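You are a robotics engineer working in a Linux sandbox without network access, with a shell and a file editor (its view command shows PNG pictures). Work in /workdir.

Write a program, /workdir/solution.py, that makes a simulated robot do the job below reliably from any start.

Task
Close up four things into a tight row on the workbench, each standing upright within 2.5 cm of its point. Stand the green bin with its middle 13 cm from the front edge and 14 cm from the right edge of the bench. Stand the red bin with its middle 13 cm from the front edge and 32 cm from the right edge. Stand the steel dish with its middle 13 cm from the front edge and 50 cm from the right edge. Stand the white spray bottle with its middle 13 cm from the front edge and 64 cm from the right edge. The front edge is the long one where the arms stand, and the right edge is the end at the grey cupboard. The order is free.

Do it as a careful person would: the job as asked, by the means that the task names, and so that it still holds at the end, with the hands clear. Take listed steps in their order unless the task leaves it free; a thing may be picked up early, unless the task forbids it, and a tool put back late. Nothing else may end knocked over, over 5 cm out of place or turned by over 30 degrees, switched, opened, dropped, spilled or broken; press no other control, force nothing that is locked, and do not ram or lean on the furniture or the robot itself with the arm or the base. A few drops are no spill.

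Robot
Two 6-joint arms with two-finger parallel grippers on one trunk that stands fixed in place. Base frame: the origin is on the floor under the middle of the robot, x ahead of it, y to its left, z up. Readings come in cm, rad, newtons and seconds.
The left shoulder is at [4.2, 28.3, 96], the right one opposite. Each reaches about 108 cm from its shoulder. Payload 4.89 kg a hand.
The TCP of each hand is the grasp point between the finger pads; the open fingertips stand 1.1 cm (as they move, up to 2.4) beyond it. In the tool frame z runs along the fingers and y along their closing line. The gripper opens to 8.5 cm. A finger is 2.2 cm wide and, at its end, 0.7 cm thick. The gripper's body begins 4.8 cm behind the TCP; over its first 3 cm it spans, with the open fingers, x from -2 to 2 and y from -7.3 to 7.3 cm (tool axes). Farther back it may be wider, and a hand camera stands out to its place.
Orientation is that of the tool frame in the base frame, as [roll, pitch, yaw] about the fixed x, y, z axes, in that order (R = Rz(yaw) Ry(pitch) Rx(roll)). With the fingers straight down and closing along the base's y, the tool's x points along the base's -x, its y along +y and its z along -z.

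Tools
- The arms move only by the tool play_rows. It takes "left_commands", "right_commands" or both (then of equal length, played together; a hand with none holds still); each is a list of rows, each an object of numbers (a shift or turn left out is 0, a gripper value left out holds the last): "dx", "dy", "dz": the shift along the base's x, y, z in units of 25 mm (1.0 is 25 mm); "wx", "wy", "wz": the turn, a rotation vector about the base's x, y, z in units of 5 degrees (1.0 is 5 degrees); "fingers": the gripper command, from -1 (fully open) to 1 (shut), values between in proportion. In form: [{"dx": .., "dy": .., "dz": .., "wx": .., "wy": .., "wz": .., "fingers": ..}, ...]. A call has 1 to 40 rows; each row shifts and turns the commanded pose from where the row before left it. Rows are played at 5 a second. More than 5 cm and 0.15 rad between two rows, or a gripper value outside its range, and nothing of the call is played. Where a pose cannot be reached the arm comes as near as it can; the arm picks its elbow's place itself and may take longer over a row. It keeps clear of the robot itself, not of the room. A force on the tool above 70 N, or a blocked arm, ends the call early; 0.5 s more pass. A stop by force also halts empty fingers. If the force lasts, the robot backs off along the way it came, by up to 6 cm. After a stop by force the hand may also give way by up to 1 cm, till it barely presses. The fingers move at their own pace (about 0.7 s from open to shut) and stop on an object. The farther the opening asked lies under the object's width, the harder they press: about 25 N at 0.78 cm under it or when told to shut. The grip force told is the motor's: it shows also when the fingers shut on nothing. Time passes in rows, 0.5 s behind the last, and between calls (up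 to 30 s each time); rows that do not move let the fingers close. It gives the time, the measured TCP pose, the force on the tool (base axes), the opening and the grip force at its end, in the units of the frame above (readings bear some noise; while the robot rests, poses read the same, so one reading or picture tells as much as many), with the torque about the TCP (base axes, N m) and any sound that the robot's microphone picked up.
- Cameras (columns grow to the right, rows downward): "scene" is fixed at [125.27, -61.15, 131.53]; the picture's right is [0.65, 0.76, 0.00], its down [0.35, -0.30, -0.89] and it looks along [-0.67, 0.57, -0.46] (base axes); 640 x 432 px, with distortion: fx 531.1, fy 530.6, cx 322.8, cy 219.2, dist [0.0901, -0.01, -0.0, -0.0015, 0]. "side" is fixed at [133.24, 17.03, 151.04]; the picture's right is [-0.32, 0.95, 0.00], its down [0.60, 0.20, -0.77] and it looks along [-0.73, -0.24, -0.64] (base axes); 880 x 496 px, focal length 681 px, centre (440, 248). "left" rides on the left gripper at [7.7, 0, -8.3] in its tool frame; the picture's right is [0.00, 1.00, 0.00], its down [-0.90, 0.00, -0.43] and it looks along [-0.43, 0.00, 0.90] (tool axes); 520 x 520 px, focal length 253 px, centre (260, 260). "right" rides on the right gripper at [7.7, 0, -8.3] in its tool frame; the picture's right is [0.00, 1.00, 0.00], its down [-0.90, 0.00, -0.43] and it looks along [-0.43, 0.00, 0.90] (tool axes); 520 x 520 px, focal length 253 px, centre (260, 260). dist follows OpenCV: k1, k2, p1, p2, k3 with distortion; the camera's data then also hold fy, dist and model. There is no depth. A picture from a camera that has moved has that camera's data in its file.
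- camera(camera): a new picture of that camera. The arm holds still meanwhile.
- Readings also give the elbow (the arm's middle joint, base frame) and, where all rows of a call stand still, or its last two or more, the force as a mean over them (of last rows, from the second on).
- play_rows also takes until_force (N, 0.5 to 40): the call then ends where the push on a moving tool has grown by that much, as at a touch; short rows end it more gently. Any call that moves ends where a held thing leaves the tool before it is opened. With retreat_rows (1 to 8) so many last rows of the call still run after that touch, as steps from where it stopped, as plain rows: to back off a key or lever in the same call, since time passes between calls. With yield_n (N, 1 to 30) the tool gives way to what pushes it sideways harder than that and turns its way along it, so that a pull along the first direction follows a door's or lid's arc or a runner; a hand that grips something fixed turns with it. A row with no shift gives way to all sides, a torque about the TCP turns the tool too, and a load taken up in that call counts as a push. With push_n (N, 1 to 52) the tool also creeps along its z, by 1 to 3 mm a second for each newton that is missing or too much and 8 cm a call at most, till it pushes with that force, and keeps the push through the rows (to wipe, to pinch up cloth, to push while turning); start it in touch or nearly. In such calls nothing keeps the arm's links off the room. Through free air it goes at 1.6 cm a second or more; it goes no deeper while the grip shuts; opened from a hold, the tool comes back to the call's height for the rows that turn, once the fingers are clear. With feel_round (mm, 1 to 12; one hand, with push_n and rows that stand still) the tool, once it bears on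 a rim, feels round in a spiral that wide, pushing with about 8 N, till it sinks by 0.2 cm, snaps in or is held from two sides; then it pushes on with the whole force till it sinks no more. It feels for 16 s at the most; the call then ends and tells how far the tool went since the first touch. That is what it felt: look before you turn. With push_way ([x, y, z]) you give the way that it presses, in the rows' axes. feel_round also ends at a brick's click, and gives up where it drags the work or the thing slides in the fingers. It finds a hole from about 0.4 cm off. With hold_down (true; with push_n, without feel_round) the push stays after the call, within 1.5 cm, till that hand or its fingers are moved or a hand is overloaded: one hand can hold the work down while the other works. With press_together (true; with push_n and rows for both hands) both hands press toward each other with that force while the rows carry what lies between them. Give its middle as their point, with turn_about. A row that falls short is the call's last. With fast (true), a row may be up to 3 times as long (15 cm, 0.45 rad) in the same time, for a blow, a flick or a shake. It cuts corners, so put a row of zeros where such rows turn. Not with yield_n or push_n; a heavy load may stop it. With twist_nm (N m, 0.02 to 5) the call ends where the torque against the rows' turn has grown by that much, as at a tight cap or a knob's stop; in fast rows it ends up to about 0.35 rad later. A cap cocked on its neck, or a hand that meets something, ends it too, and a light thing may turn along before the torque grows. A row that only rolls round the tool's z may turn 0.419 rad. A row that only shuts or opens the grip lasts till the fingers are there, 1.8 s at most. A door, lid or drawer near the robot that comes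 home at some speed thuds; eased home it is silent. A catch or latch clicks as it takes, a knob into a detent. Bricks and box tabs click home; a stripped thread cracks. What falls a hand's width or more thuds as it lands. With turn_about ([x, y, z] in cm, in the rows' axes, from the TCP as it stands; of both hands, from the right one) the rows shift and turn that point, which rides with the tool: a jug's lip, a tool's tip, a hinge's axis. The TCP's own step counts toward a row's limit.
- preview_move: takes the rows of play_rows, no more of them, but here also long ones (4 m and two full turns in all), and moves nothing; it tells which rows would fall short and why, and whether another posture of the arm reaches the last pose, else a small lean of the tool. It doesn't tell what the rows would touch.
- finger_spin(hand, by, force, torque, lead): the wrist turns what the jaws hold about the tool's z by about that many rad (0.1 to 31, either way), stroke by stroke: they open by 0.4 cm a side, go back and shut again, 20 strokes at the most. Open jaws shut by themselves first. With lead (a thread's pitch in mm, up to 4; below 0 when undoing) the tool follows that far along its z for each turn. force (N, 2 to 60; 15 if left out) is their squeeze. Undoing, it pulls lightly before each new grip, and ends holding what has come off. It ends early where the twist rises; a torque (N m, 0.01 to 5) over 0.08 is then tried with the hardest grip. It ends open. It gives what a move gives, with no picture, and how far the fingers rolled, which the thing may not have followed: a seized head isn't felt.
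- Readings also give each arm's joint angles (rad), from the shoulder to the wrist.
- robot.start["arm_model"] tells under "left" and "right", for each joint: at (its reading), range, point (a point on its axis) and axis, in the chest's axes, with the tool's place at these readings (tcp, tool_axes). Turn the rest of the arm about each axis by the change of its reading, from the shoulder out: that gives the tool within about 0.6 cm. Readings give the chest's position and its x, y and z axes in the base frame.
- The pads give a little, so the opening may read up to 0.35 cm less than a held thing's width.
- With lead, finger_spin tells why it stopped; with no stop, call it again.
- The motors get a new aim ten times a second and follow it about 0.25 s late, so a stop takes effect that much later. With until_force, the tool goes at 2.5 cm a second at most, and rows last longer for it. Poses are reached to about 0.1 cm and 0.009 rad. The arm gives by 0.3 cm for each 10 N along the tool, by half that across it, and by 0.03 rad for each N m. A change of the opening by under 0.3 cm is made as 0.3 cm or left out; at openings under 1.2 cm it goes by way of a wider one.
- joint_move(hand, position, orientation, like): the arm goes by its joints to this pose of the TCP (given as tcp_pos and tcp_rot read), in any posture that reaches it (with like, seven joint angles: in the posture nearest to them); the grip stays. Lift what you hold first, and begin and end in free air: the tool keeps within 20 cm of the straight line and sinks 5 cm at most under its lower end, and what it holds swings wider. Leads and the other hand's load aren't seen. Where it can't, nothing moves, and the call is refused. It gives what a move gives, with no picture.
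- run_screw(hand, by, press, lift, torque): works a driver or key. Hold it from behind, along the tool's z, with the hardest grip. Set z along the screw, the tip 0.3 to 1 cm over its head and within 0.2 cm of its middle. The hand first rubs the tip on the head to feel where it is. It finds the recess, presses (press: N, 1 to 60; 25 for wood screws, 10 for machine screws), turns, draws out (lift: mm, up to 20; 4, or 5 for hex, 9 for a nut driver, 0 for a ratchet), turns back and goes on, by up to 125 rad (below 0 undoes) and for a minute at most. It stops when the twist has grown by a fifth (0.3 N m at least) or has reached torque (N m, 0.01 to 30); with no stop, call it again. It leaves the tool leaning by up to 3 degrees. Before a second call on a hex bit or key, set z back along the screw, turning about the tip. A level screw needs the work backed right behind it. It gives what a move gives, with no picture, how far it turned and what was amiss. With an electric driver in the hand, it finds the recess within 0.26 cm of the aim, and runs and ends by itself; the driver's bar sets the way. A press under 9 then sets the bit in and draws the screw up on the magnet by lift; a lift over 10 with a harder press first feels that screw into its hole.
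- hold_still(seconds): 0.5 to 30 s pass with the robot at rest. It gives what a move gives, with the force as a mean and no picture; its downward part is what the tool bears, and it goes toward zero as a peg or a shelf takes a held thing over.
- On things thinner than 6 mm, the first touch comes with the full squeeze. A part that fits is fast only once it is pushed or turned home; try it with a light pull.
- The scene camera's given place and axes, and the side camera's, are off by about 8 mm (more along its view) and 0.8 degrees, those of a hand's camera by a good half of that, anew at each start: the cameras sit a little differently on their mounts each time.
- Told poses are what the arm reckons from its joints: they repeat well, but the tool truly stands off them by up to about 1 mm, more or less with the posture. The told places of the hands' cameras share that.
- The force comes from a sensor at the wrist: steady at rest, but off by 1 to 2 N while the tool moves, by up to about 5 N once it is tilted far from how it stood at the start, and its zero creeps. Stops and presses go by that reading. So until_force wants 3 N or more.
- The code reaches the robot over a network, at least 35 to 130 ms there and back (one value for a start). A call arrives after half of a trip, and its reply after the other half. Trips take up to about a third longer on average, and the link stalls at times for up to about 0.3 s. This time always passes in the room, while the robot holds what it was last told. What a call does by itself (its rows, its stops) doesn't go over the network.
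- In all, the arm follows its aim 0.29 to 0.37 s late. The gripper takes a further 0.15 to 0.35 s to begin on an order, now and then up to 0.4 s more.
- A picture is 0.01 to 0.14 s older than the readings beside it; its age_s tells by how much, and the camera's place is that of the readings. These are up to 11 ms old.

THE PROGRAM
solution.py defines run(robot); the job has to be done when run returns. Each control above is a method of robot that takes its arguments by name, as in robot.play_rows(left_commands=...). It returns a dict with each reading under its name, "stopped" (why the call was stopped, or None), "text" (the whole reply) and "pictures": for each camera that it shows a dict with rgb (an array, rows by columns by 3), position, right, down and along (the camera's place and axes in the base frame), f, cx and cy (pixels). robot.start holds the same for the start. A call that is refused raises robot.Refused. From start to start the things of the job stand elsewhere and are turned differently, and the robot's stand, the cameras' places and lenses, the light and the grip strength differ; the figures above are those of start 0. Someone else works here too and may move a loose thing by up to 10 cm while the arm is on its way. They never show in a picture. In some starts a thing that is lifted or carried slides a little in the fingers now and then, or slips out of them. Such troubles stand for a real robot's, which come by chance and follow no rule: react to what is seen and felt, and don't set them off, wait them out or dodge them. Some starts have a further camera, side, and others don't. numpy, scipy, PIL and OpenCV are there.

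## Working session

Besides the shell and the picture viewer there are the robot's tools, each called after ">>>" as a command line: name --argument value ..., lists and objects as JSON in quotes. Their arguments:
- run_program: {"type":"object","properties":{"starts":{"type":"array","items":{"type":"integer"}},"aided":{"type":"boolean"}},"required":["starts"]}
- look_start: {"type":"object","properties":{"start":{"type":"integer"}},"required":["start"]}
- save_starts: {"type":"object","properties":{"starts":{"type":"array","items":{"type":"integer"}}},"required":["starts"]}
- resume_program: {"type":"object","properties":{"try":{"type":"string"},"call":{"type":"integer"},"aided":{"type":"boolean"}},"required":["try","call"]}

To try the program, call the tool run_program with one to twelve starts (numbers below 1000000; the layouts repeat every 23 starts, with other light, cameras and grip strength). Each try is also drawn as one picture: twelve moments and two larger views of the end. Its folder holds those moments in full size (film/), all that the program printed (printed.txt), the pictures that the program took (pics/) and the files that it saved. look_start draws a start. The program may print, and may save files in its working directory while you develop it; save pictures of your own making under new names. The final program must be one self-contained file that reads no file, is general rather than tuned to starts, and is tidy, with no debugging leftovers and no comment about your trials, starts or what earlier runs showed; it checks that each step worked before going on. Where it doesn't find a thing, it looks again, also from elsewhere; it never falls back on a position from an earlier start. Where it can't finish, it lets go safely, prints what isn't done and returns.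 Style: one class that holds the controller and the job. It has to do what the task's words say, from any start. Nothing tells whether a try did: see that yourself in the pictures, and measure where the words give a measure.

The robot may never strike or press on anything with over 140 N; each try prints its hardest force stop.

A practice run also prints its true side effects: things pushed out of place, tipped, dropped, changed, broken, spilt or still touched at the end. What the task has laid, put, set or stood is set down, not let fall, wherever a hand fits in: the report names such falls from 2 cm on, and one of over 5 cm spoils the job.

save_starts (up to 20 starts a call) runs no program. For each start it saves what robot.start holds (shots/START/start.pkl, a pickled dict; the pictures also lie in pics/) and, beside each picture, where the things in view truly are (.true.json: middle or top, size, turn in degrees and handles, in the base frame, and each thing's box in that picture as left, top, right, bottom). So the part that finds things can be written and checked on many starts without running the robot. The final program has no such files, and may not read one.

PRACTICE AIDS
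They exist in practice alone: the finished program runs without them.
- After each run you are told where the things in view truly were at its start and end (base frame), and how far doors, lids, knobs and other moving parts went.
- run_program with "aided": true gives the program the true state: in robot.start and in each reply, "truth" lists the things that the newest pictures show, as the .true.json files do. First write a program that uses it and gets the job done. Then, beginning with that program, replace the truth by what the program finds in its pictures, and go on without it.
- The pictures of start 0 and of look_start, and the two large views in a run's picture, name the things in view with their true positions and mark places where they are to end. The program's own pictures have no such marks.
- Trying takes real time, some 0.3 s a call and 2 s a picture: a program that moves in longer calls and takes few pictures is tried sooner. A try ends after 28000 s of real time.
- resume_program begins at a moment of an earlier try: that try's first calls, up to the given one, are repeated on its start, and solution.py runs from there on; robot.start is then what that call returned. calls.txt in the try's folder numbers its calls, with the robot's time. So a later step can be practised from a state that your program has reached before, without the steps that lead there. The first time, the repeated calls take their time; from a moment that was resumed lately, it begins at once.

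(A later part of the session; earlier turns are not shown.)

```bash
cd /workdir && cat rep.sh ends.py build.sh; ls runs/021_start58; cp core.py solution.py && python -c "import solution; print('ok')"
```

```text
for d in runs/$1_start*; do echo "== $d $(grep BENCH $d/dev.txt | tail -1 | cut -c1-40) $(tail -1 $d/dev.txt)"; grep -E "MOVED|LOOKS|False|until_force': 3.0.*stop=st|until_force': 5.0.*stop=st|\{\} .*stop=st" $d/dev.txt | cut -c1-190 | head -${2:-12}; done
import sys,glob,re
for d in sorted(glob.glob(f'runs/{sys.argv[1]}_*')):
    for l in open(d+'/dev.txt'):
        m=re.search(r"F=\[(.*?)\]",l)
        if m:
            f=[float(v) for v in m.group(1).split(',')]
            if max(abs(f[0]),abs(f[1]))>3.5 or f[2]>6: print(d[-7:],l[:150].rstrip())
cat core.py dev.py > solution.py; python3 -c "import solution"
calls.txt
dev.txt
film.png
log.pkl
printed.txt
solution.py
ok
```

>>> run_program --starts '[59,60,61,62,63,64,65,66,67,68,69,70]'

```text
start 59: the program ran to its end; ended at 401 s after 194 calls; force stops 0; side effects: none; picture: runs/022_start59/film.png
truly, at the start (base frame, cm): green parts bin middle [63.3, -36.3, 84.2], turned -90.0 degrees; workbench middle [90.8, 84.2, 39.0], turned -90.0 degrees; red parts bin middle [65.9, -16.7, 84.2], turned -90.0 degrees; steel parts dish middle [70.7, 19.9, 80.1], turned 89.0 degrees; cleaner spray middle [62.5, 35.9, 91.5], turned 0.0 degrees; cleaner spray trigger middle [58.8, 35.9, 100.5], turned to -0.0 degrees (shut 0.0, open 20.0); test key middle [88.0, -38.5, 83.5], slid to -0.0 (shut 0.0, open 0.4); tester power switch middle [87.0, -43.0, 83.8], slid to 0.0 (shut 0.0, open 1.8); probe arm middle [96.3, -32.5, 91.1], turned to 100.0 degrees (shut -3.0, open 100.0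); thermostat middle [83.5, 4.1, 78.9], turned 2.0 degrees
truly, at the end (base frame, cm): green parts bin middle [68.2, -47.2, 84.3], turned -90.0 degrees; workbench middle [90.8, 84.2, 39.0], turned -90.0 degrees; red parts bin middle [68.3, -29.2, 84.3], turned -90.0 degrees; steel parts dish middle [67.9, -11.1, 80.1], turned 60.0 degrees; cleaner spray middle [68.2, 2.6, 91.5], turned 0.0 degrees
truly, parts that move: cleaner spray trigger turns from 0 (shut) to 20 (open) degrees: -0 at the start, -0 to -0 on the way, -0 at the end; test key slides from 0 (shut) to 4 (open) mm: -0 at the start, -0 to -0 on the way, -0 at the end; tester power switch slides from 0 (shut) to 18 (open) mm: 0 at the start, 0 to 0 on the way, 0 at the end; probe arm turns from -3 (shut) to 100 (open) degrees: 100 at the start, 100 to 100 on the way, 100 at the end; counting scale tare button slides from 0 (shut) to 2 (open) mm: -0 at the start, -0 to -0 on the way, -0 at the end; top third small parts cabinet drawer slides from 0 (shut) to 125 (open) mm: 0 at the start, 0 to 0 on the way, 0 at the end
done: the green bin stands 0.1 cm from its point
done: the red bin stands 0.0 cm from its point
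done: the steel dish stands 0.3 cm from its point
done: the spray bottle stands 0.4 cm from its point

start 60: the program ran to its end; ended at 323 s after 146 calls; force stops 0; side effects: none; picture: runs/022_start60/film.png
truly, at the start (base frame, cm): green parts bin middle [80.9, -39.4, 84.2], turned -90.0 degrees; workbench middle [100.8, 84.3, 39.0], turned -90.0 degrees; red parts bin middle [78.8, -13.8, 84.2], turned -90.0 degrees; steel parts dish middle [77.4, 12.3, 80.1], turned 174.0 degrees; cleaner spray middle [72.9, 32.4, 91.5], turned 0.0 degrees; cleaner spray trigger middle [69.3, 32.4, 100.5], turned to -0.0 degrees (shut 0.0, open 20.0)
truly, at the end (base frame, cm): green parts bin middle [78.0, -47.1, 84.3], turned -90.0 degrees; workbench middle [100.8, 84.3, 39.0], turned -90.0 degrees; red parts bin middle [77.7, -29.1, 84.3], turned -91.0 degrees; steel parts dish middle [77.6, -11.4, 80.1], turned 174.0 degrees; cleaner spray middle [77.7, 2.7, 91.5], turned 0.0 degrees
truly, parts that move: cleaner spray trigger turns from 0 (shut) to 20 (open) degrees: -0 at the start, -0 to -0 on the way, -0 at the end; tester power switch slides from 0 (shut) to 18 (open) mm: 0 at the start, 0 to 0 on the way, 0 at the end; test key slides from 0 (shut) to 4 (open) mm: -0 at the start, -0 to -0 on the way, -0 at the end; probe arm turns from -3 (shut) to 100 (open) degrees: 100 at the start, 100 to 100 on the way, 100 at the end; top third small parts cabinet drawer slides from 0 (shut) to 125 (open) mm: 0 at the start, 0 to 0 on the way, 0 at the end; counting scale tare button slides from 0 (shut) to 2 (open) mm: -0 at the start, -0 to -0 on the way, -0 at the end
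done: the green bin stands 0.3 cm from its point
done: the red bin stands 0.3 cm from its point
done: the steel dish stands 0.3 cm from its point
done: the spray bottle stands 0.2 cm from its point

start 61: the program ran to its end; ended at 292 s after 128 calls; force stops 0; side effects: none; picture: runs/022_start61/film.png
truly, at the start (base frame, cm): green parts bin middle [74.4, -12.5, 84.2], turned -90.0 degrees; workbench middle [95.8, 89.2, 39.0], turned -90.0 degrees; red parts bin middle [68.8, 4.1, 84.2], turned -90.0 degrees; steel parts dish middle [73.0, 21.0, 80.1], turned -90.0 degrees; cleaner spray middle [81.5, 49.0, 91.5], turned 0.0 degrees; cleaner spray trigger middle [77.8, 49.0, 100.5], turned to -0.0 degrees (shut 0.0, open 20.0)
truly, at the end (base frame, cm): green parts bin middle [73.0, -42.2, 84.3], turned -90.0 degrees; workbench middle [95.8, 89.2, 39.0], turned -90.0 degrees; red parts bin middle [73.2, -24.3, 84.3], turned -90.0 degrees; steel parts dish middle [72.8, -6.1, 80.1], turned -91.0 degrees; cleaner spray middle [73.0, 8.0, 91.5], turned 0.0 degrees; counting scale tare button middle [66.4, 67.5, 79.9], slid to -0.0 (shut 0.0, open 0.2)
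truly, parts that move: cleaner spray trigger turns from 0 (shut) to 20 (open) degrees: -0 at the start, -0 to -0 on the way, -0 at the end; tester power switch slides from 0 (shut) to 18 (open) mm: 0 at the start, 0 to 0 on the way, 0 at the end; test key slides from 0 (shut) to 4 (open) mm: -0 at the start, -0 to -0 on the way, -0 at the end; probe arm turns from -3 (shut) to 100 (open) degrees: 100 at the start, 100 to 100 on the way, 100 at the end; counting scale tare button slides from 0 (shut) to 2 (open) mm: -0 at the start, -0 to -0 on the way, -0 at the end
done: the green bin stands 0.2 cm from its point
done: the red bin stands 0.1 cm from its point
done: the steel dish stands 0.2 cm from its point
done: the spray bottle stands 0.2 cm from its point

start 62: the program ran to its end; ended at 268 s after 123 calls; force stops 0; side effects: none; picture: runs/022_start62/film.png
truly, at the start (base frame, cm): green parts bin middle [76.9, -40.6, 84.2], turned -90.0 degrees; workbench middle [95.8, 84.2, 39.0], turned -90.0 degrees; red parts bin middle [78.0, -20.9, 84.2], turned -90.0 degrees; steel parts dish middle [71.6, 16.0, 80.1], turned -4.0 degrees; cleaner spray middle [76.1, 33.1, 91.5], turned 0.0 degrees; cleaner spray trigger middle [72.4, 33.1, 100.5], turned to -0.0 degrees (shut 0.0, open 20.0); test key middle [93.0, -38.5, 83.5], slid to -0.0 (shut 0.0, open 0.4); tester power switch middle [92.0, -43.0, 83.8], slid to 0.0 (shut 0.0, open 1.8)
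truly, at the end (base frame, cm): green parts bin middle [73.0, -47.1, 84.3], turned -90.0 degrees; workbench middle [95.8, 84.2, 39.0], turned -90.0 degrees; red parts bin middle [73.2, -29.1, 84.3], turned -90.0 degrees; steel parts dish middle [72.8, -11.3, 80.1], turned -3.0 degrees; cleaner spray middle [72.4, 2.5, 91.5], turned -1.0 degrees; counting scale tare button middle [66.4, 62.5, 79.9], slid to -0.0 (shut 0.0, open 0.2)
truly, parts that move: cleaner spray trigger turns from 0 (shut) to 20 (open) degrees: -0 at the start, -0 to -0 on the way, -0 at the end; test key slides from 0 (shut) to 4 (open) mm: -0 at the start, -0 to -0 on the way, -0 at the end; tester power switch slides from 0 (shut) to 18 (open) mm: 0 at the start, 0 to 0 on the way, 0 at the end; counting scale tare button slides from 0 (shut) to 2 (open) mm: -0 at the start, -0 to -0 on the way, -0 at the end; probe arm turns from -3 (shut) to 100 (open) degrees: 100 at the start, 100 to 100 on the way, 100 at the end; top third small parts cabinet drawer slides from 0 (shut) to 125 (open) mm: 0 at the start, 0 to 0 on the way, 0 at the end; top second small parts cabinet drawer slides from 0 (shut) to 125 (open) mm: 0 at the start, 0 to 0 on the way, 0 at the end
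done: the green bin stands 0.1 cm from its point
done: the red bin stands 0.3 cm from its point
done: the steel dish stands 0.1 cm from its point
done: the spray bottle stands 0.3 cm from its point

start 63: the program ran to its end; ended at 271 s after 127 calls; force stops 0; side effects: none; picture: runs/022_start63/film.png
truly, at the start (base frame, cm): green parts bin middle [68.6, -31.0, 84.2], turned -90.0 degrees; workbench middle [90.8, 89.2, 39.0], turned -90.0 degrees; red parts bin middle [68.4, -13.1, 84.2], turned -90.0 degrees; steel parts dish middle [67.5, 15.7, 80.1], turned -95.0 degrees; cleaner spray middle [59.1, 35.1, 91.5], turned 0.0 degrees; cleaner spray trigger middle [55.4, 35.1, 100.5], turned to -0.0 degrees (shut 0.0, open 20.0); test key middle [88.0, -33.5, 83.5], slid to -0.0 (shut 0.0, open 0.4); tester power switch middle [87.0, -38.0, 83.8], slid to 0.0 (shut 0.0, open 1.8); thermostat middle [83.5, 9.1, 78.9], turned 2.0 degrees; probe arm middle [96.3, -27.5, 91.1], turned to 100.0 degrees (shut -3.0, open 100.0); lead wire middle [82.9, 32.4, 78.2]; thermostat middle [87.3, 12.4, 78.9], turned 7.0 degrees
truly, at the end (base frame, cm): green parts bin middle [68.0, -41.9, 84.3], turned -90.0 degrees; workbench middle [90.8, 89.2, 39.0], turned -90.0 degrees; red parts bin middle [68.1, -24.1, 84.3], turned -90.0 degrees; steel parts dish middle [68.0, -5.8, 80.1], turned -91.0 degrees; cleaner spray middle [68.1, 8.0, 91.5], turned 0.0 degrees; counting scale tare button middle [61.4, 67.5, 79.9], slid to -0.0 (shut 0.0, open 0.2)
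truly, parts that move: cleaner spray trigger turns from 0 (shut) to 20 (open) degrees: -0 at the start, -0 to -0 on the way, -0 at the end; test key slides from 0 (shut) to 4 (open) mm: -0 at the start, -0 to -0 on the way, -0 at the end; tester power switch slides from 0 (shut) to 18 (open) mm: 0 at the start, 0 to 0 on the way, 0 at the end; probe arm turns from -3 (shut) to 100 (open) degrees: 100 at the start, 100 to 100 on the way, 100 at the end; counting scale tare button slides from 0 (shut) to 2 (open) mm: -0 at the start, -0 to -0 on the way, -0 at the end
done: the green bin stands 0.3 cm from its point
done: the red bin stands 0.1 cm from its point
done: the steel dish stands 0.4 cm from its point
done: the spray bottle stands 0.2 cm from its point

start 64: the program ran to its end; ended at 288 s after 129 calls; force stops 0; side effects: none; picture: runs/022_start64/film.png
truly, at the start (base frame, cm): green parts bin middle [71.6, -34.1, 84.2], turned -90.0 degrees; workbench middle [90.8, 84.2, 39.0], turned -90.0 degrees; red parts bin middle [65.6, -10.6, 84.2], turned -90.0 degrees; steel parts dish middle [72.3, 20.1, 80.1], turned 6.0 degrees; cleaner spray middle [74.7, 52.9, 91.5], turned 0.0 degrees; tester power switch middle [87.0, -43.0, 83.8], slid to 0.0 (shut 0.0, open 1.8); test key middle [88.0, -38.5, 83.5], slid to -0.0 (shut 0.0, open 0.4); probe arm middle [96.3, -32.5, 91.1], turned to 100.0 degrees (shut -3.0, open 100.0); marker pen middle [88.0, -55.0, 78.9], turned 0.0 degrees; cleaner spray trigger middle [71.0, 52.9, 100.5], turned to -0.0 degrees (shut 0.0, open 20.0); insulating tape middle [101.0, -54.0, 78.9], turned -90.0 degrees
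truly, at the end (base frame, cm): green parts bin middle [68.0, -47.2, 84.3], turned -90.0 degrees; workbench middle [90.8, 84.2, 39.0], turned -90.0 degrees; red parts bin middle [68.2, -29.2, 84.3], turned -90.0 degrees; steel parts dish middle [67.6, -11.3, 80.1], turned 6.0 degrees; cleaner spray middle [67.9, 2.3, 91.5], turned 0.0 degrees
truly, parts that move: tester power switch slides from 0 (shut) to 18 (open) mm: 0 at the start, 0 to 0 on the way, 0 at the end; test key slides from 0 (shut) to 4 (open) mm: -0 at the start, -0 to -0 on the way, -0 at the end; probe arm turns from -3 (shut) to 100 (open) degrees: 100 at the start, 100 to 100 on the way, 100 at the end; cleaner spray trigger turns from 0 (shut) to 20 (open) degrees: -0 at the start, -0 to -0 on the way, -0 at the end; top third small parts cabinet drawer slides from 0 (shut) to 125 (open) mm: 0 at the start, 0 to 0 on the way, 0 at the end; counting scale tare button slides from 0 (shut) to 2 (open) mm: -0 at the start, -0 to -0 on the way, -0 at the end
done: the green bin stands 0.2 cm from its point
done: the red bin stands 0.2 cm from its point
done: the steel dish stands 0.3 cm from its point
done: the spray bottle stands 0.5 cm from its point

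start 65: the program ran to its end; ended at 320 s after 146 calls; force stops 0; side effects: none; picture: runs/022_start65/film.png
truly, at the start (base frame, cm): green parts bin middle [70.6, -39.5, 84.2], turned -90.0 degrees; workbench middle [95.8, 84.2, 39.0], turned -90.0 degrees; red parts bin middle [68.7, -8.0, 84.2], turned -90.0 degrees; steel parts dish middle [76.5, 16.2, 80.1], turned -3.0 degrees; cleaner spray middle [69.1, 37.3, 91.5], turned 0.0 degrees; cleaner spray trigger middle [65.4, 37.3, 100.5], turned to -0.0 degrees (shut 0.0, open 20.0); tester power switch middle [92.0, -43.0, 83.8], slid to 0.0 (shut 0.0, open 1.8); test key middle [93.0, -38.5, 83.5], slid to -0.0 (shut 0.0, open 0.4); probe arm middle [101.3, -32.5, 91.1], turned to 100.0 degrees (shut -3.0, open 100.0)
truly, at the end (base frame, cm): green parts bin middle [73.1, -47.6, 84.3], turned -90.0 degrees; workbench middle [95.8, 84.2, 39.0], turned -90.0 degrees; red parts bin middle [73.0, -29.6, 84.3], turned -90.0 degrees; steel parts dish middle [72.9, -11.6, 80.1], turned -6.0 degrees; cleaner spray middle [73.1, 2.5, 91.5], turned 0.0 degrees
truly, parts that move: cleaner spray trigger turns from 0 (shut) to 20 (open) degrees: -0 at the start, -0 to -0 on the way, -0 at the end; tester power switch slides from 0 (shut) to 18 (open) mm: 0 at the start, 0 to 0 on the way, 0 at the end; test key slides from 0 (shut) to 4 (open) mm: -0 at the start, -0 to -0 on the way, -0 at the end; probe arm turns from -3 (shut) to 100 (open) degrees: 100 at the start, 100 to 100 on the way, 100 at the end; counting scale tare button slides from 0 (shut) to 2 (open) mm: -0 at the start, -0 to -0 on the way, -0 at the end
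done: the green bin stands 0.2 cm from its point
done: the red bin stands 0.5 cm from its point
done: the steel dish stands 0.4 cm from its point
done: the spray bottle stands 0.2 cm from its point

start 66: the program ran to its end; ended at 315 s after 146 calls; force stops 0; side effects: none; picture: runs/022_start66/film.png
truly, at the start (base frame, cm): green parts bin middle [72.8, -37.0, 84.2], turned -90.0 degrees; workbench middle [90.8, 89.3, 39.0], turned -90.0 degrees; red parts bin middle [66.6, -10.9, 84.2], turned -90.0 degrees; steel parts dish middle [63.0, 28.3, 80.1], turned -1.0 degrees; cleaner spray middle [72.0, 41.5, 91.5], turned 0.0 degrees; cleaner spray trigger middle [68.4, 41.5, 100.5], turned to -0.0 degrees (shut 0.0, open 20.0); thermostat middle [83.5, 9.1, 78.9], turned 2.0 degrees; test key middle [88.0, -33.5, 83.5], slid to -0.0 (shut 0.0, open 0.4)
truly, at the end (base frame, cm): green parts bin middle [68.1, -42.0, 84.3], turned -90.0 degrees; workbench middle [90.8, 89.3, 39.0], turned -90.0 degrees; red parts bin middle [68.3, -24.0, 84.3], turned -90.0 degrees; steel parts dish middle [68.2, -5.7, 80.1], turned 0.0 degrees; cleaner spray middle [67.8, 8.2, 91.5], turned 1.0 degrees; counting scale tare button middle [61.4, 67.5, 79.9], slid to -0.0 (shut 0.0, open 0.2)
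truly, parts that move: cleaner spray trigger turns from 0 (shut) to 20 (open) degrees: -0 at the start, -0 to -0 on the way, -0 at the end; test key slides from 0 (shut) to 4 (open) mm: -0 at the start, -0 to -0 on the way, -0 at the end; counting scale tare button slides from 0 (shut) to 2 (open) mm: -0 at the start, -0 to -0 on the way, -0 at the end; tester power switch slides from 0 (shut) to 18 (open) mm: 0 at the start, 0 to 0 on the way, 0 at the end; probe arm turns from -3 (shut) to 100 (open) degrees: 100 at the start, 100 to 100 on the way, 100 at the end; top third small parts cabinet drawer slides from 0 (shut) to 125 (open) mm: 0 at the start, 0 to 0 on the way, 0 at the end; top second small parts cabinet drawer slides from 0 (shut) to 125 (open) mm: 0 at the start, 0 to 0 on the way, 0 at the end; top right small parts cabinet drawer slides from 0 (shut) to 125 (open) mm: 0 at the start, 0 to 0 on the way, 0 at the end
done: the green bin stands 0.2 cm from its point
done: the red bin stands 0.0 cm from its point
done: the steel dish stands 0.6 cm from its point
done: the spray bottle stands 0.2 cm from its point

start 67: the program ran to its end; ended at 459 s after 226 calls; force stops 0; side effects: none; picture: runs/022_start67/film.png
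truly, at the start (base frame, cm): green parts bin middle [64.4, -28.1, 84.2], turned -90.0 degrees; workbench middle [90.8, 89.2, 39.0], turned -90.0 degrees; red parts bin middle [63.5, -6.5, 84.2], turned -90.0 degrees; steel parts dish middle [68.8, 27.5, 80.1], turned -82.0 degrees; cleaner spray middle [73.0, 48.9, 91.5], turned 0.0 degrees; cleaner spray trigger middle [69.3, 48.9, 100.5], turned to -0.0 degrees (shut 0.0, open 20.0); thermostat middle [83.5, 9.1, 78.9], turned 2.0 degrees; lead wire middle [82.9, 32.4, 78.2]; thermostat middle [87.3, 12.4, 78.9], turned 7.0 degrees; lead wire middle [85.9, 35.7, 78.2]; lead wire middle [89.5, 31.7, 78.2]; thermostat middle [90.9, 8.4, 78.9], turned 1.0 degrees; sleeve middle [87.3, -1.1, 78.5], turned 14.0 degrees; thermostat middle [94.3, 13.6, 78.9], turned 9.0 degrees
truly, at the end (base frame, cm): green parts bin middle [68.2, -42.2, 84.3], turned -90.0 degrees; workbench middle [90.8, 89.2, 39.0], turned -90.0 degrees; red parts bin middle [68.2, -24.3, 84.3], turned -90.0 degrees; steel parts dish middle [67.7, -6.1, 80.1], turned -80.0 degrees; cleaner spray middle [67.7, 7.7, 91.5], turned 0.0 degrees; counting scale tare button middle [61.4, 67.5, 79.9], slid to -0.0 (shut 0.0, open 0.2)
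truly, parts that move: cleaner spray trigger turns from 0 (shut) to 20 (open) degrees: -0 at the start, -0 to -0 on the way, -0 at the end; counting scale tare button slides from 0 (shut) to 2 (open) mm: -0 at the start, -0 to -0 on the way, -0 at the end; tester power switch slides from 0 (shut) to 18 (open) mm: 0 at the start, 0 to 0 on the way, 0 at the end; test key slides from 0 (shut) to 4 (open) mm: -0 at the start, -0 to -0 on the way, -0 at the end; probe arm turns from -3 (shut) to 100 (open) degrees: 100 at the start, 100 to 100 on the way, 100 at the end
done: the green bin stands 0.1 cm from its point
done: the red bin stands 0.2 cm from its point
done: the steel dish stands 0.3 cm from its point
done: the spray bottle stands 0.1 cm from its point

start 68: the program ran to its end; ended at 291 s after 135 calls; force stops 0; side effects: none; picture: runs/022_start68/film.png
truly, at the start (base frame, cm): green parts bin middle [72.6, -31.8, 84.2], turned -90.0 degrees; workbench middle [90.8, 89.2, 39.0], turned -90.0 degrees; red parts bin middle [68.6, -8.7, 84.2], turned -90.0 degrees; steel parts dish middle [71.6, 13.8, 80.1], turned 95.0 degrees; cleaner spray middle [69.8, 57.0, 91.5], turned 0.0 degrees; cleaner spray trigger middle [66.1, 57.0, 100.5], turned to -0.0 degrees (shut 0.0, open 20.0); lead wire middle [82.9, 32.4, 78.2]; lead wire middle [85.9, 35.7, 78.2]; lead wire middle [89.5, 31.7, 78.2]; test key middle [88.0, -33.5, 83.5], slid to -0.0 (shut 0.0, open 0.4); tester power switch middle [87.0, -38.0, 83.8], slid to 0.0 (shut 0.0, open 1.8); thermostat middle [83.5, 9.1, 78.9], turned 2.0 degrees; thermostat middle [87.3, 12.4, 78.9], turned 7.0 degrees; probe arm middle [96.3, -27.5, 91.1], turned to 100.0 degrees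 (shut -3.0, open 100.0); lead wire middle [93.2, 36.9, 78.2]
truly, at the end (base frame, cm): green parts bin middle [68.1, -42.4, 84.3], turned -90.0 degrees; workbench middle [90.8, 89.2, 39.0], turned -90.0 degrees; red parts bin middle [68.0, -24.3, 84.3], turned -90.0 degrees; steel parts dish middle [67.7, -6.4, 80.1], turned 96.0 degrees; cleaner spray middle [67.8, 7.5, 91.5], turned 0.0 degrees
truly, parts that move: cleaner spray trigger turns from 0 (shut) to 20 (open) degrees: -0 at the start, -0 to -0 on the way, -0 at the end; test key slides from 0 (shut) to 4 (open) mm: -0 at the start, -0 to -0 on the way, -0 at the end; tester power switch slides from 0 (shut) to 18 (open) mm: 0 at the start, 0 to 0 on the way, 0 at the end; probe arm turns from -3 (shut) to 100 (open) degrees: 100 at the start, 100 to 100 on the way, 100 at the end; counting scale tare button slides from 0 (shut) to 2 (open) mm: -0 at the start, -0 to -0 on the way, -0 at the end; top second small parts cabinet drawer slides from 0 (shut) to 125 (open) mm: 0 at the start, 0 to 0 on the way, 0 at the end; top third small parts cabinet drawer slides from 0 (shut) to 125 (open) mm: 0 at the start, 0 to 0 on the way, 0 at the end
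done: the green bin stands 0.1 cm from its point
done: the red bin stands 0.2 cm from its point
done: the steel dish stands 0.2 cm from its point
done: the spray bottle stands 0.1 cm from its point

start 69: the program ran to its end; ended at 268 s after 126 calls; force stops 0; side effects: none; picture: runs/022_start69/film.png
truly, at the start (base frame, cm): green parts bin middle [75.9, -35.1, 84.2], turned -90.0 degrees; workbench middle [95.8, 89.2, 39.0], turned -90.0 degrees; red parts bin middle [69.5, -8.2, 84.2], turned -90.0 degrees; steel parts dish middle [77.3, 15.5, 80.1], turned -8.0 degrees; cleaner spray middle [80.9, 29.9, 91.5], turned 0.0 degrees; cleaner spray trigger middle [77.2, 29.9, 100.5], turned to -0.0 degrees (shut 0.0, open 20.0); test key middle [93.0, -33.5, 83.5], slid to -0.0 (shut 0.0, open 0.4); tester power switch middle [92.0, -38.0, 83.8], slid to 0.0 (shut 0.0, open 1.8); probe arm middle [101.3, -27.5, 91.1], turned to 100.0 degrees (shut -3.0, open 100.0); lead wire middle [87.9, 32.4, 78.2]
truly, at the end (base frame, cm): green parts bin middle [73.0, -42.4, 84.3], turned -90.0 degrees; workbench middle [95.8, 89.2, 39.0], turned -90.0 degrees; red parts bin middle [73.1, -24.4, 84.3], turned -90.0 degrees; steel parts dish middle [72.7, -6.7, 80.1], turned -13.0 degrees; cleaner spray middle [72.8, 7.5, 91.5], turned -1.0 degrees; counting scale tare button middle [66.4, 67.5, 79.9], slid to -0.0 (shut 0.0, open 0.2)
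truly, parts that move: cleaner spray trigger turns from 0 (shut) to 20 (open) degrees: -0 at the start, -0 to -0 on the way, -0 at the end; test key slides from 0 (shut) to 4 (open) mm: -0 at the start, -0 to -0 on the way, -0 at the end; tester power switch slides from 0 (shut) to 18 (open) mm: 0 at the start, 0 to 0 on the way, 0 at the end; probe arm turns from -3 (shut) to 100 (open) degrees: 100 at the start, 100 to 100 on the way, 100 at the end; counting scale tare button slides from 0 (shut) to 2 (open) mm: -0 at the start, -0 to -0 on the way, -0 at the end; top third small parts cabinet drawer slides from 0 (shut) to 125 (open) mm: 0 at the start, 0 to 0 on the way, 0 at the end
done: the green bin stands 0.2 cm from its point
done: the red bin stands 0.3 cm from its point
done: the steel dish stands 0.6 cm from its point
done: the spray bottle stands 0.1 cm from its point

start 70: the program ran to its end; ended at 297 s after 129 calls; force stops 0; side effects: none; picture: runs/022_start70/film.png
truly, at the start (base frame, cm): green parts bin middle [71.4, -28.9, 84.2], turned -90.0 degrees; workbench middle [90.8, 89.2, 39.0], turned -90.0 degrees; red parts bin middle [67.2, 0.2, 84.2], turned -90.0 degrees; steel parts dish middle [70.3, 20.7, 80.1], turned -1.0 degrees; cleaner spray middle [75.5, 55.1, 91.5], turned 0.0 degrees; test key middle [88.0, -33.5, 83.5], slid to -0.0 (shut 0.0, open 0.4); tester power switch middle [87.0, -38.0, 83.8], slid to 0.0 (shut 0.0, open 1.8); probe arm middle [96.3, -27.5, 91.1], turned to 100.0 degrees (shut -3.0, open 100.0); cleaner spray trigger middle [71.8, 55.1, 100.5], turned to -0.0 degrees (shut 0.0, open 20.0); sleeve middle [91.2, -7.1, 78.5], turned 178.0 degrees; sleeve middle [89.7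, -3.2, 79.9], turned -73.0 degrees; sleeve middle [91.4, -6.3, 78.7], turned -54.0 degrees; sleeve middle [87.3, -1.1, 78.5], turned 14.0 degrees; sleeve middle [88.7, -1.7, 78.8], turned -167.0 degrees; marker pen middle [88.0, -50.0, 78.9], turned 0.0 degrees; sleeve middle [91.8, -2.3, 79.1], turned 23.0 degrees
truly, at the end (base frame, cm): green parts bin middle [68.0, -42.4, 84.3], turned -90.0 degrees; workbench middle [90.8, 89.2, 39.0], turned -90.0 degrees; red parts bin middle [68.1, -24.5, 84.3], turned -90.0 degrees; steel parts dish middle [67.9, -6.3, 80.1], turned 2.0 degrees; cleaner spray middle [67.6, 7.6, 91.5], turned 0.0 degrees; counting scale tare button middle [61.4, 67.5, 79.9], slid to -0.0 (shut 0.0, open 0.2)
truly, parts that move: test key slides from 0 (shut) to 4 (open) mm: -0 at the start, -0 to -0 on the way, -0 at the end; tester power switch slides from 0 (shut) to 18 (open) mm: 0 at the start, 0 to 0 on the way, 0 at the end; probe arm turns from -3 (shut) to 100 (open) degrees: 100 at the start, 100 to 100 on the way, 100 at the end; cleaner spray trigger turns from 0 (shut) to 20 (open) degrees: -0 at the start, -0 to -0 on the way, -0 at the end; counting scale tare button slides from 0 (shut) to 2 (open) mm: -0 at the start, -0 to -0 on the way, -0 at the end; top second small parts cabinet drawer slides from 0 (shut) to 125 (open) mm: 0 at the start, 0 to 0 on the way, 0 at the end; top third small parts cabinet drawer slides from 0 (shut) to 125 (open) mm: 0 at the start, 0 to 0 on the way, 0 at the end
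done: the green bin stands 0.1 cm from its point
done: the red bin stands 0.3 cm from its point
done: the steel dish stands 0.3 cm from its point
done: the spray bottle stands 0.2 cm from its point
```

```bash
cd /workdir && cat > chk22.py <<'EOF'
import numpy as np
E={59:((90.8,84.2),(68.2,-47.2),(68.3,-29.2),(67.9,-11.1),(68.2,2.6)),
60:((100.8,84.3),(78.0,-47.1),(77.7,-29.1),(77.6,-11.4),(77.7,2.7)),
61:((95.8,89.2),(73.0,-42.2),(73.2,-24.3),(72.8,-6.1),(73.0,8.0)),
62:((95.8,84.2),(73.0,-47.1),(73.2,-29.1),(72.8,-11.3),(72.4,2.5)),
63:((90.8,89.2),(68.0,-41.9),(68.1,-24.1),(68.0,-5.8),(68.1,8.0)),
64:((90.8,84.2),(68.0,-47.2),(68.2,-29.2),(67.6,-11.3),(67.9,2.3)),
65:((95.8,84.2),(73.1,-47.6),(73.0,-29.6),(72.9,-11.6),(73.1,2.5)),
66:((90.8,89.3),(68.1,-42.0),(68.3,-24.0),(68.2,-5.7),(67.8,8.2)),
67:((90.8,89.2),(68.2,-42.2),(68.2,-24.3),(67.7,-6.1),(67.7,7.7)),
68:((90.8,89.2),(68.1,-42.4),(68.0,-24.3),(67.7,-6.4),(67.8,7.5)),
69:((95.8,89.2),(73.0,-42.4),(73.1,-24.4),(72.7,-6.7),(72.8,7.5)),
70:((90.8,89.2),(68.0,-42.4),(68.1,-24.5),(67.9,-6.3),(67.6,7.6))}
for s,(b,*t) in E.items():
    print(s,[round(float(np.hypot(p[0]-(b[0]-35.75+13),p[1]-(b[1]-145.25+d))),2) for p,d in zip(t,(14,32,50,64))])
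EOF
python chk22.py; ls runs/022_start67; head -5 runs/022_start67/calls.txt; sed -n 30,75p runs/022_start67/calls.txt | cut -c1-220
```

```text
59 [0.21, 0.29, 0.16, 0.38]
60 [0.16, 0.38, 0.64, 0.49]
61 [0.16, 0.29, 0.25, 0.07]
62 [0.07, 0.16, 0.35, 0.79]
63 [0.16, 0.07, 0.25, 0.07]
64 [0.16, 0.21, 0.51, 0.67]
65 [0.55, 0.55, 0.57, 0.45]
66 [0.07, 0.25, 0.29, 0.29]
67 [0.21, 0.29, 0.35, 0.43]
68 [0.35, 0.25, 0.49, 0.51]
69 [0.35, 0.35, 0.74, 0.51]
70 [0.35, 0.45, 0.29, 0.57]
calls.txt
film
film.png
pics
printed.txt
solution.py
1 1.7 s play_rows
2 1.9 s camera
3 3.5 s play_rows
4 3.6 s camera
5 4.0 s camera
30 46.2 s camera
31 49.0 s play_rows
32 51.9 s play_rows
33 52.0 s camera
34 53.9 s play_rows
35 55.6 s play_rows
36 63.1 s play_rows
37 63.2 s camera
38 67.0 s play_rows
39 67.1 s camera
40 68.6 s hold_still
41 70.3 s play_rows
42 72.1 s play_rows
43 73.3 s hold_still
44 78.9 s play_rows
45 80.2 s play_rows
46 81.8 s play_rows
47 83.9 s play_rows
48 86.8 s play_rows
49 88.3 s play_rows
50 88.4 s camera
51 91.8 s play_rows
52 91.9 s camera
53 95.9 s play_rows
54 98.2 s play_rows
55 98.4 s camera
56 101.0 s play_rows
57 103.3 s play_rows
58 103.5 s camera
59 105.2 s play_rows
60 106.8 s play_rows
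61 114.3 s play_rows
62 114.5 s camera
63 118.2 s play_rows
64 118.3 s camera
65 119.8 s hold_still
66 121.3 s play_rows
67 123.0 s play_rows
68 124.2 s hold_still
69 127.1 s play_rows
70 128.4 s play_rows
71 129.9 s play_rows
72 132.0 s play_rows
73 135.0 s play_rows
74 136.7 s play_rows
75 136.8 s camera
```

View /workdir/runs/022_start67/film.png

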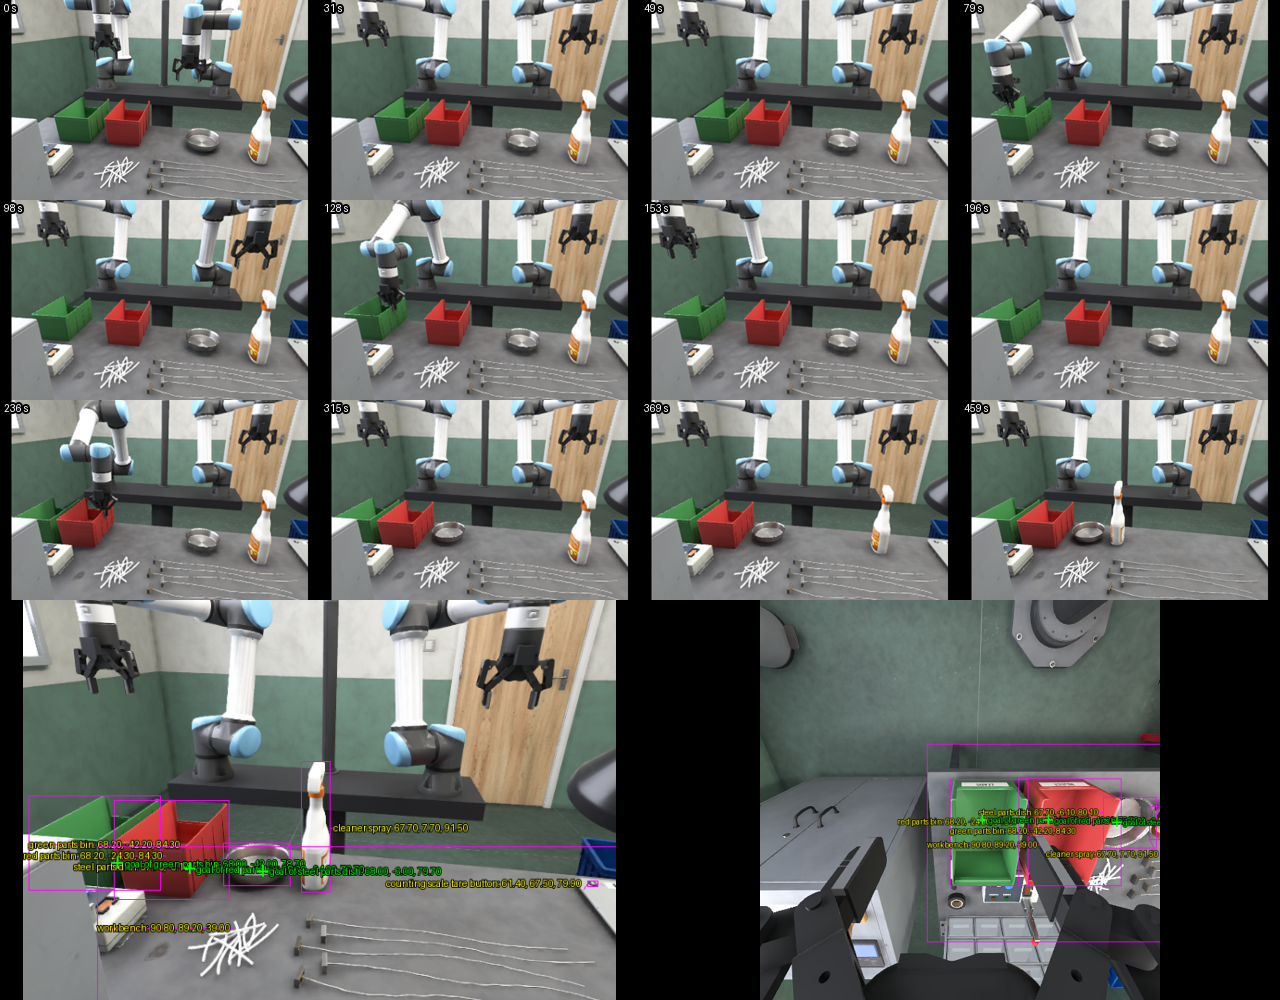

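View /workdir/runs/022_start59/film.png

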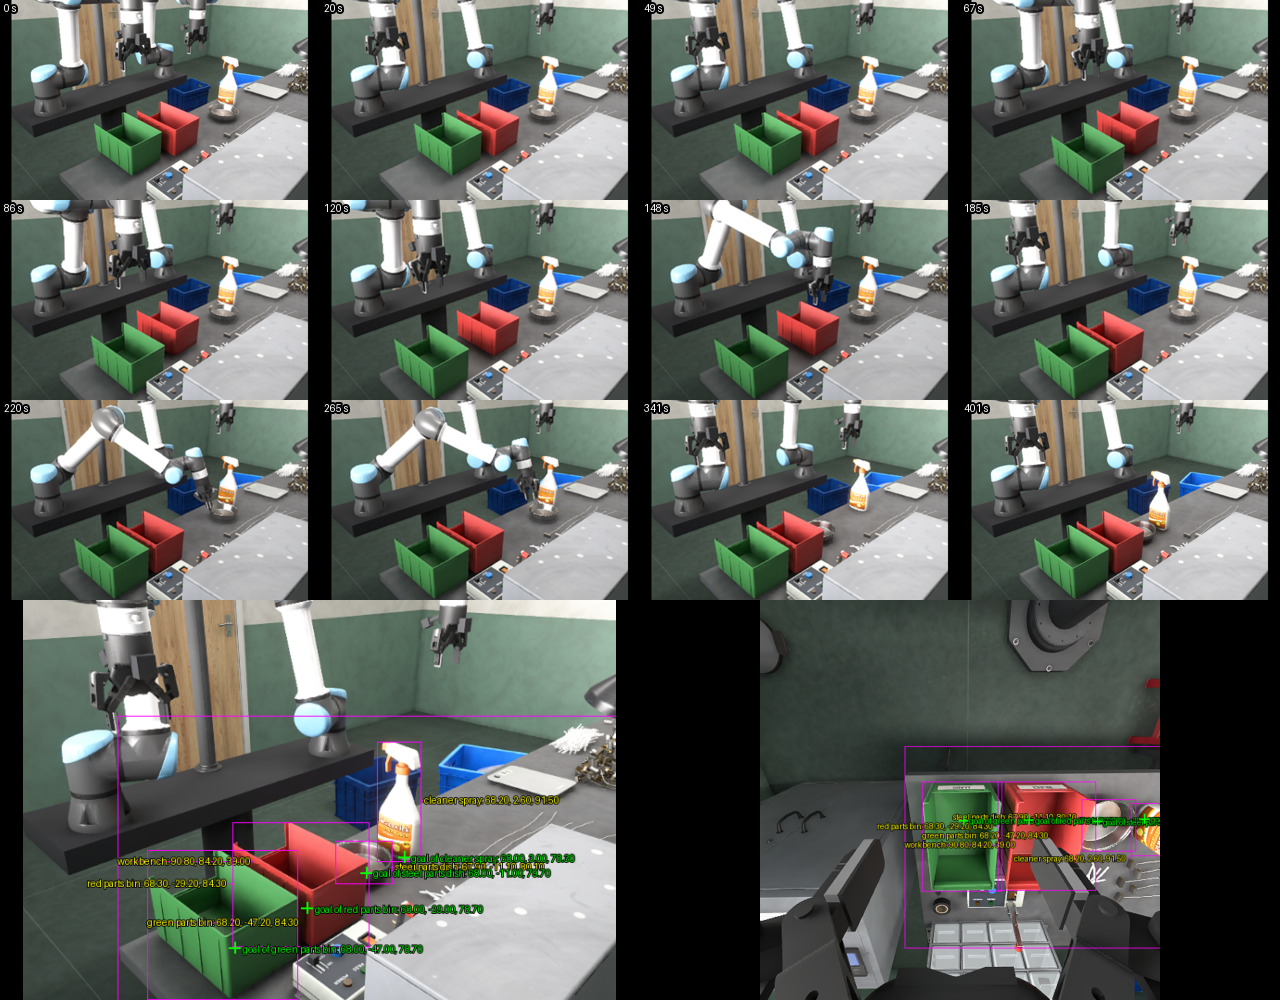

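```bash
cd /workdir && cat > grips.py <<'EOF'
import glob,sys
for d in sorted(glob.glob(f'runs/{sys.argv[1]}_start*')):
    L=[l.split() for l in open(d+'/calls.txt') if l[0].isdigit()]
    hs=[i for i,l in enumerate(L) if l[3]=='hold_still']
    out=[]
    for i in hs[1::2]:
        out.append(f"#{L[i+1][0]}({float(L[i+1][1])-float(L[i][1]):.1f}s)")
    print(d[-7:],len(hs)//2,'grips; call after lift:',' '.join(out))
EOF
python grips.py 022; ls runs/022_start59/pics | head; ls runs/022_start59/film; cmp solution.py core.py && cmp solution.py runs/022_start59/solution.py && echo same
```

```text
start59 6 grips; call after lift: #62(4.4s) #87(7.4s) #112(2.3s) #137(14.6s) #161(5.2s) #184(13.2s)
start60 4 grips; call after lift: #44(5.6s) #69(7.9s) #112(8.0s) #136(15.0s)
start61 4 grips; call after lift: #44(13.9s) #69(14.3s) #93(12.8s) #118(21.1s)
start62 4 grips; call after lift: #44(5.6s) #67(6.5s) #88(12.9s) #113(14.9s)
start63 4 grips; call after lift: #44(6.4s) #69(6.3s) #94(10.6s) #117(15.8s)
start64 4 grips; call after lift: #44(8.0s) #69(9.8s) #93(15.6s) #118(4.1s)
start65 4 grips; call after lift: #44(5.5s) #87(11.0s) #112(13.9s) #136(16.8s)
start66 4 grips; call after lift: #44(5.4s) #88(9.2s) #111(16.9s) #136(16.5s)
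start67 8 grips; call after lift: #44(5.6s) #69(2.9s) #94(3.5s) #119(10.2s) #143(15.5s) #168(6.1s) #193(4.3s) #216(13.5s)
start68 4 grips; call after lift: #52(7.3s) #77(8.0s) #101(11.0s) #125(22.1s)
start69 4 grips; call after lift: #44(5.2s) #69(9.2s) #91(11.8s) #116(13.3s)
start70 4 grips; call after lift: #44(8.2s) #69(11.8s) #93(13.3s) #118(4.5s)
000_left.json
000_left.png
000_right.json
000_right.png
000_scene.json
000_scene.png
000_side.json
000_side.png
002_left.json
002_left.png
00_0s.png
01_20s.png
02_49s.png
03_67s.png
04_86s.png
05_120s.png
06_148s.png
07_185s.png
08_220s.png
09_265s.png
10_341s.png
11_401s.png
same
```

```bash
cd /workdir && show(){ echo "== $1"; sed -n "$2,$3p" runs/022_start$1/calls.txt | awk '{printf "%s:%s:%s ", $1,$2,substr($4,1,4)} END{print ""}'; }; show 59 30 64; show 60 76 114; show 65 50 89; show 66 50 90; show 68 15 54; show 64 112 129; show 70 112 129
cat > solution.py <<'EOF'
def run(robot):
    s = robot.start
    print("STOPPED:", s.get("stopped"))
    print(s.get("text", "")[:900])
EOF
```

```text
== 59
30:46.0:came 31:48.7:play 32:51.2:play 33:51.3:came 34:52.9:play 35:54.7:play 36:62.1:play 37:62.2:came 38:65.8:play 39:67.5:play 40:68.8:play 41:68.9:came 42:71.0:play 43:71.1:came 44:74.6:play 45:74.7:came 46:78.3:play 47:80.6:play 48:80.8:came 49:83.4:play 50:85.9:play 51:86.0:came 52:87.7:play 53:89.4:play 54:96.9:play 55:97.0:came 56:100.8:play 57:100.9:came 58:102.3:hold 59:104.0:play 60:105.8:play 61:107.0:hold 62:111.4:play 63:113.5:play 64:115.0:play 
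== 60
76:156.8:play 77:160.3:play 78:160.3:came 79:163.8:play 80:163.8:came 81:166.9:play 82:171.0:play 83:171.1:came 84:172.6:play 85:175.5:play 86:186.3:play 87:186.4:came 88:190.8:play 89:193.7:play 90:195.2:play 91:195.2:came 92:197.1:play 93:197.1:came 94:201.2:play 95:201.3:came 96:204.6:play 97:208.2:play 98:208.2:came 99:211.3:play 100:215.2:play 101:215.3:came 102:217.0:play 103:220.7:play 104:231.5:play 105:231.6:came 106:234.6:play 107:234.7:came 108:236.0:hold 109:237.7:play 110:239.3:play 111:240.5:hold 112:248.5:play 113:250.5:play 114:252.0:play 
== 65
50:91.5:came 51:95.4:play 52:95.5:came 53:99.6:play 54:102.3:play 55:102.4:came 56:105.3:play 57:108.9:play 58:108.9:came 59:110.7:play 60:112.4:play 61:120.0:play 62:120.0:came 63:123.6:play 64:125.3:play 65:126.9:play 66:127.0:came 67:128.7:play 68:128.8:came 69:132.3:play 70:132.4:came 71:135.5:play 72:138.1:play 73:138.2:came 74:141.0:play 75:144.8:play 76:144.9:came 77:146.6:play 78:148.3:play 79:155.8:play 80:155.9:came 81:159.8:play 82:159.9:came 83:161.3:hold 84:163.0:play 85:164.8:play 86:166.0:hold 87:177.0:play 88:179.1:play 89:180.6:play 
== 66
50:91.5:came 51:94.9:play 52:95.0:came 53:98.9:play 54:101.5:play 55:101.6:came 56:103.7:play 57:103.8:came 58:106.8:play 59:110.2:play 60:110.3:came 61:111.9:play 62:113.7:play 63:121.3:play 64:121.4:came 65:125.0:play 66:126.8:play 67:128.5:play 68:128.6:came 69:130.6:play 70:130.7:came 71:134.5:play 72:137.1:play 73:137.2:came 74:139.3:play 75:139.4:came 76:143.0:play 77:143.1:came 78:144.9:play 79:146.5:play 80:154.1:play 81:154.2:came 82:158.1:play 83:158.2:came 84:159.7:hold 85:161.5:play 86:163.3:play 87:164.5:hold 88:173.7:play 89:176.0:play 90:177.6:play 
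== 68
15:14.1:came 16:16.7:play 17:16.7:came 18:20.2:play 19:23.4:play 20:23.4:came 21:30.4:play 22:33.3:play 23:33.3:came 24:36.4:play 25:36.5:came 26:40.6:play 27:43.9:play 28:44.0:came 29:45.9:play 30:46.0:came 31:49.5:play 32:52.8:play 33:52.9:came 34:56.4:play 35:58.8:play 36:58.9:came 37:61.0:play 38:61.1:came 39:63.6:play 40:66.5:play 41:66.6:came 42:68.3:play 43:70.0:play 44:77.5:play 45:77.5:came 46:81.3:play 47:81.4:came 48:82.8:hold 49:84.3:play 50:86.0:play 51:87.2:hold 52:94.5:play 53:96.7:play 54:98.2:play 
== 64
112:235.6:play 113:235.7:came 114:237.3:hold 115:239.8:play 116:241.5:play 117:242.7:hold 118:246.8:play 119:267.6:play 120:270.0:play 121:272.4:play 122:274.5:play 123:276.8:play 124:278.1:play 125:278.1:came 126:282.7:play 127:285.2:play 128:285.3:came 129:287.8:play 
== 70
112:245.9:play 113:246.0:came 114:247.7:hold 115:249.3:play 116:251.1:play 117:252.3:hold 118:256.8:play 119:276.5:play 120:278.9:play 121:280.7:play 122:282.9:play 123:285.2:play 124:286.6:play 125:286.8:came 126:291.3:play 127:293.9:play 128:294.0:came 129:296.8:play 
```

>>> resume_program --try "022_start67" --call 44

```text
start 67: the program ran to its end; ended at 79 s after 0 calls; force stops 0; side effects: none; picture: runs/023_start67/film.png
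truly, at the start (base frame, cm): green parts bin middle [64.4, -28.1, 84.2], turned -90.0 degrees; workbench middle [90.8, 89.2, 39.0], turned -90.0 degrees; red parts bin middle [63.5, -6.5, 84.2], turned -90.0 degrees; steel parts dish middle [68.8, 27.5, 80.1], turned -82.0 degrees; cleaner spray middle [73.0, 48.9, 91.5], turned 0.0 degrees; cleaner spray trigger middle [69.3, 48.9, 100.5], turned to -0.0 degrees (shut 0.0, open 20.0); thermostat middle [83.5, 9.1, 78.9], turned 2.0 degrees; lead wire middle [82.9, 32.4, 78.2]; thermostat middle [87.3, 12.4, 78.9], turned 7.0 degrees; lead wire middle [85.9, 35.7, 78.2]; lead wire middle [89.5, 31.7, 78.2]; thermostat middle [90.9, 8.4, 78.9], turned 1.0 degrees; sleeve middle [87.3, -1.1, 78.5], turned 14.0 degrees; thermostat middle [94.3, 13.6, 78.9], turned 9.0 degrees
truly, at the end (base frame, cm): green parts bin middle [64.4, -38.1, 84.3], turned -90.0 degrees; workbench middle [90.8, 89.2, 39.0], turned -90.0 degrees; red parts bin middle [63.5, -6.5, 84.2], turned -90.0 degrees; steel parts dish middle [68.8, 27.5, 80.1], turned -82.0 degrees; cleaner spray middle [73.0, 48.9, 91.5], turned 0.0 degrees; cleaner spray trigger middle [69.3, 48.9, 100.5], turned to -0.0 degrees (shut 0.0, open 20.0); test key middle [88.0, -33.5, 83.5], slid to -0.0 (shut 0.0, open 0.4); probe arm middle [96.3, -27.5, 91.1], turned to 100.0 degrees (shut -3.0, open 100.0); insulating tape middle [101.0, -49.0, 78.9], turned -90.0 degrees; counting scale tare button middle [61.4, 67.5, 79.9], slid to -0.0 (shut 0.0, open 0.2)
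truly, parts that move: cleaner spray trigger turns from 0 (shut) to 20 (open) degrees: -0 at the start, -0 to -0 on the way, -0 at the end; counting scale tare button slides from 0 (shut) to 2 (open) mm: -0 at the start, -0 to -0 on the way, -0 at the end; tester power switch slides from 0 (shut) to 18 (open) mm: 0 at the start, 0 to 0 on the way, 0 at the end; test key slides from 0 (shut) to 4 (open) mm: -0 at the start, -0 to -0 on the way, -0 at the end; probe arm turns from -3 (shut) to 100 (open) degrees: 100 at the start, 100 to 100 on the way, 100 at the end
STOPPED: stopped in row 11 (right hand): the force on the tool changed by as much as was asked; the commanded pose now lies on the row's line, as far along as the tool got
time: 78.9
left_tcp_pos: [48.05, 47.93, 116.04]
left_tcp_rot: [3.142, 0.0, -3.142]
left_contact_force: [-0.3, -0.2, 0.1]
left_ft_torque: [0.03, -0.04, 0.0]
left_gripper_width: 8.51
left_grasp_force: 0.0
left_joint angles: [-0.463, -0.209, 0.0, 1.712, 1.503, 1.571, -0.463]
left_elbow: [-1.61, 37.4, 137.61]
right_tcp_pos: [64.32, -45.4, 90.04]
right_tcp_rot: [3.11, 0.007, -3.134]
right_contact_force: [-0.3, 0.3, 0.2]
right_ft_torque: [-0.07, -0.09, 0.01]
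right_gripper_width: 0.65
right_grasp_force: 0.1
right_joint angles: [-0.304, 0.34, 0.0, 1.82, 2.157, 1.539, -0.311]
right_elbow: [19.72, -45.6, 136.12]
right joints allow a turn about the tool's z of: [3.316, -2.618]
chest position: [0.02, 0.0, 96.01]
chest axes: [[1.0, 0.0, 0.0], [0.0, 1.0, 0.0001], [0.0, -0.0001, 1.0]]
stopped in row 11 (right hand): the force on the tool changed by as much as was asked; the commanded pose now lies on t
```

```bash
cd /workdir && cat > solution.py <<'EOF'
def run(robot):
    s = robot.start
    print("STOPPED:", s.get("stopped"))
    for h in ("left", "right"):
        print(h, *(f"{k}={s[h + '_' + k]}" for k in ("tcp_pos", "contact_force", "gripper_width", "grasp_force")))
    print([l for l in s.get("text", "").splitlines() if "sound" in l or "hear" in l or "thud" in l])
EOF
```

```text
(no output)
```

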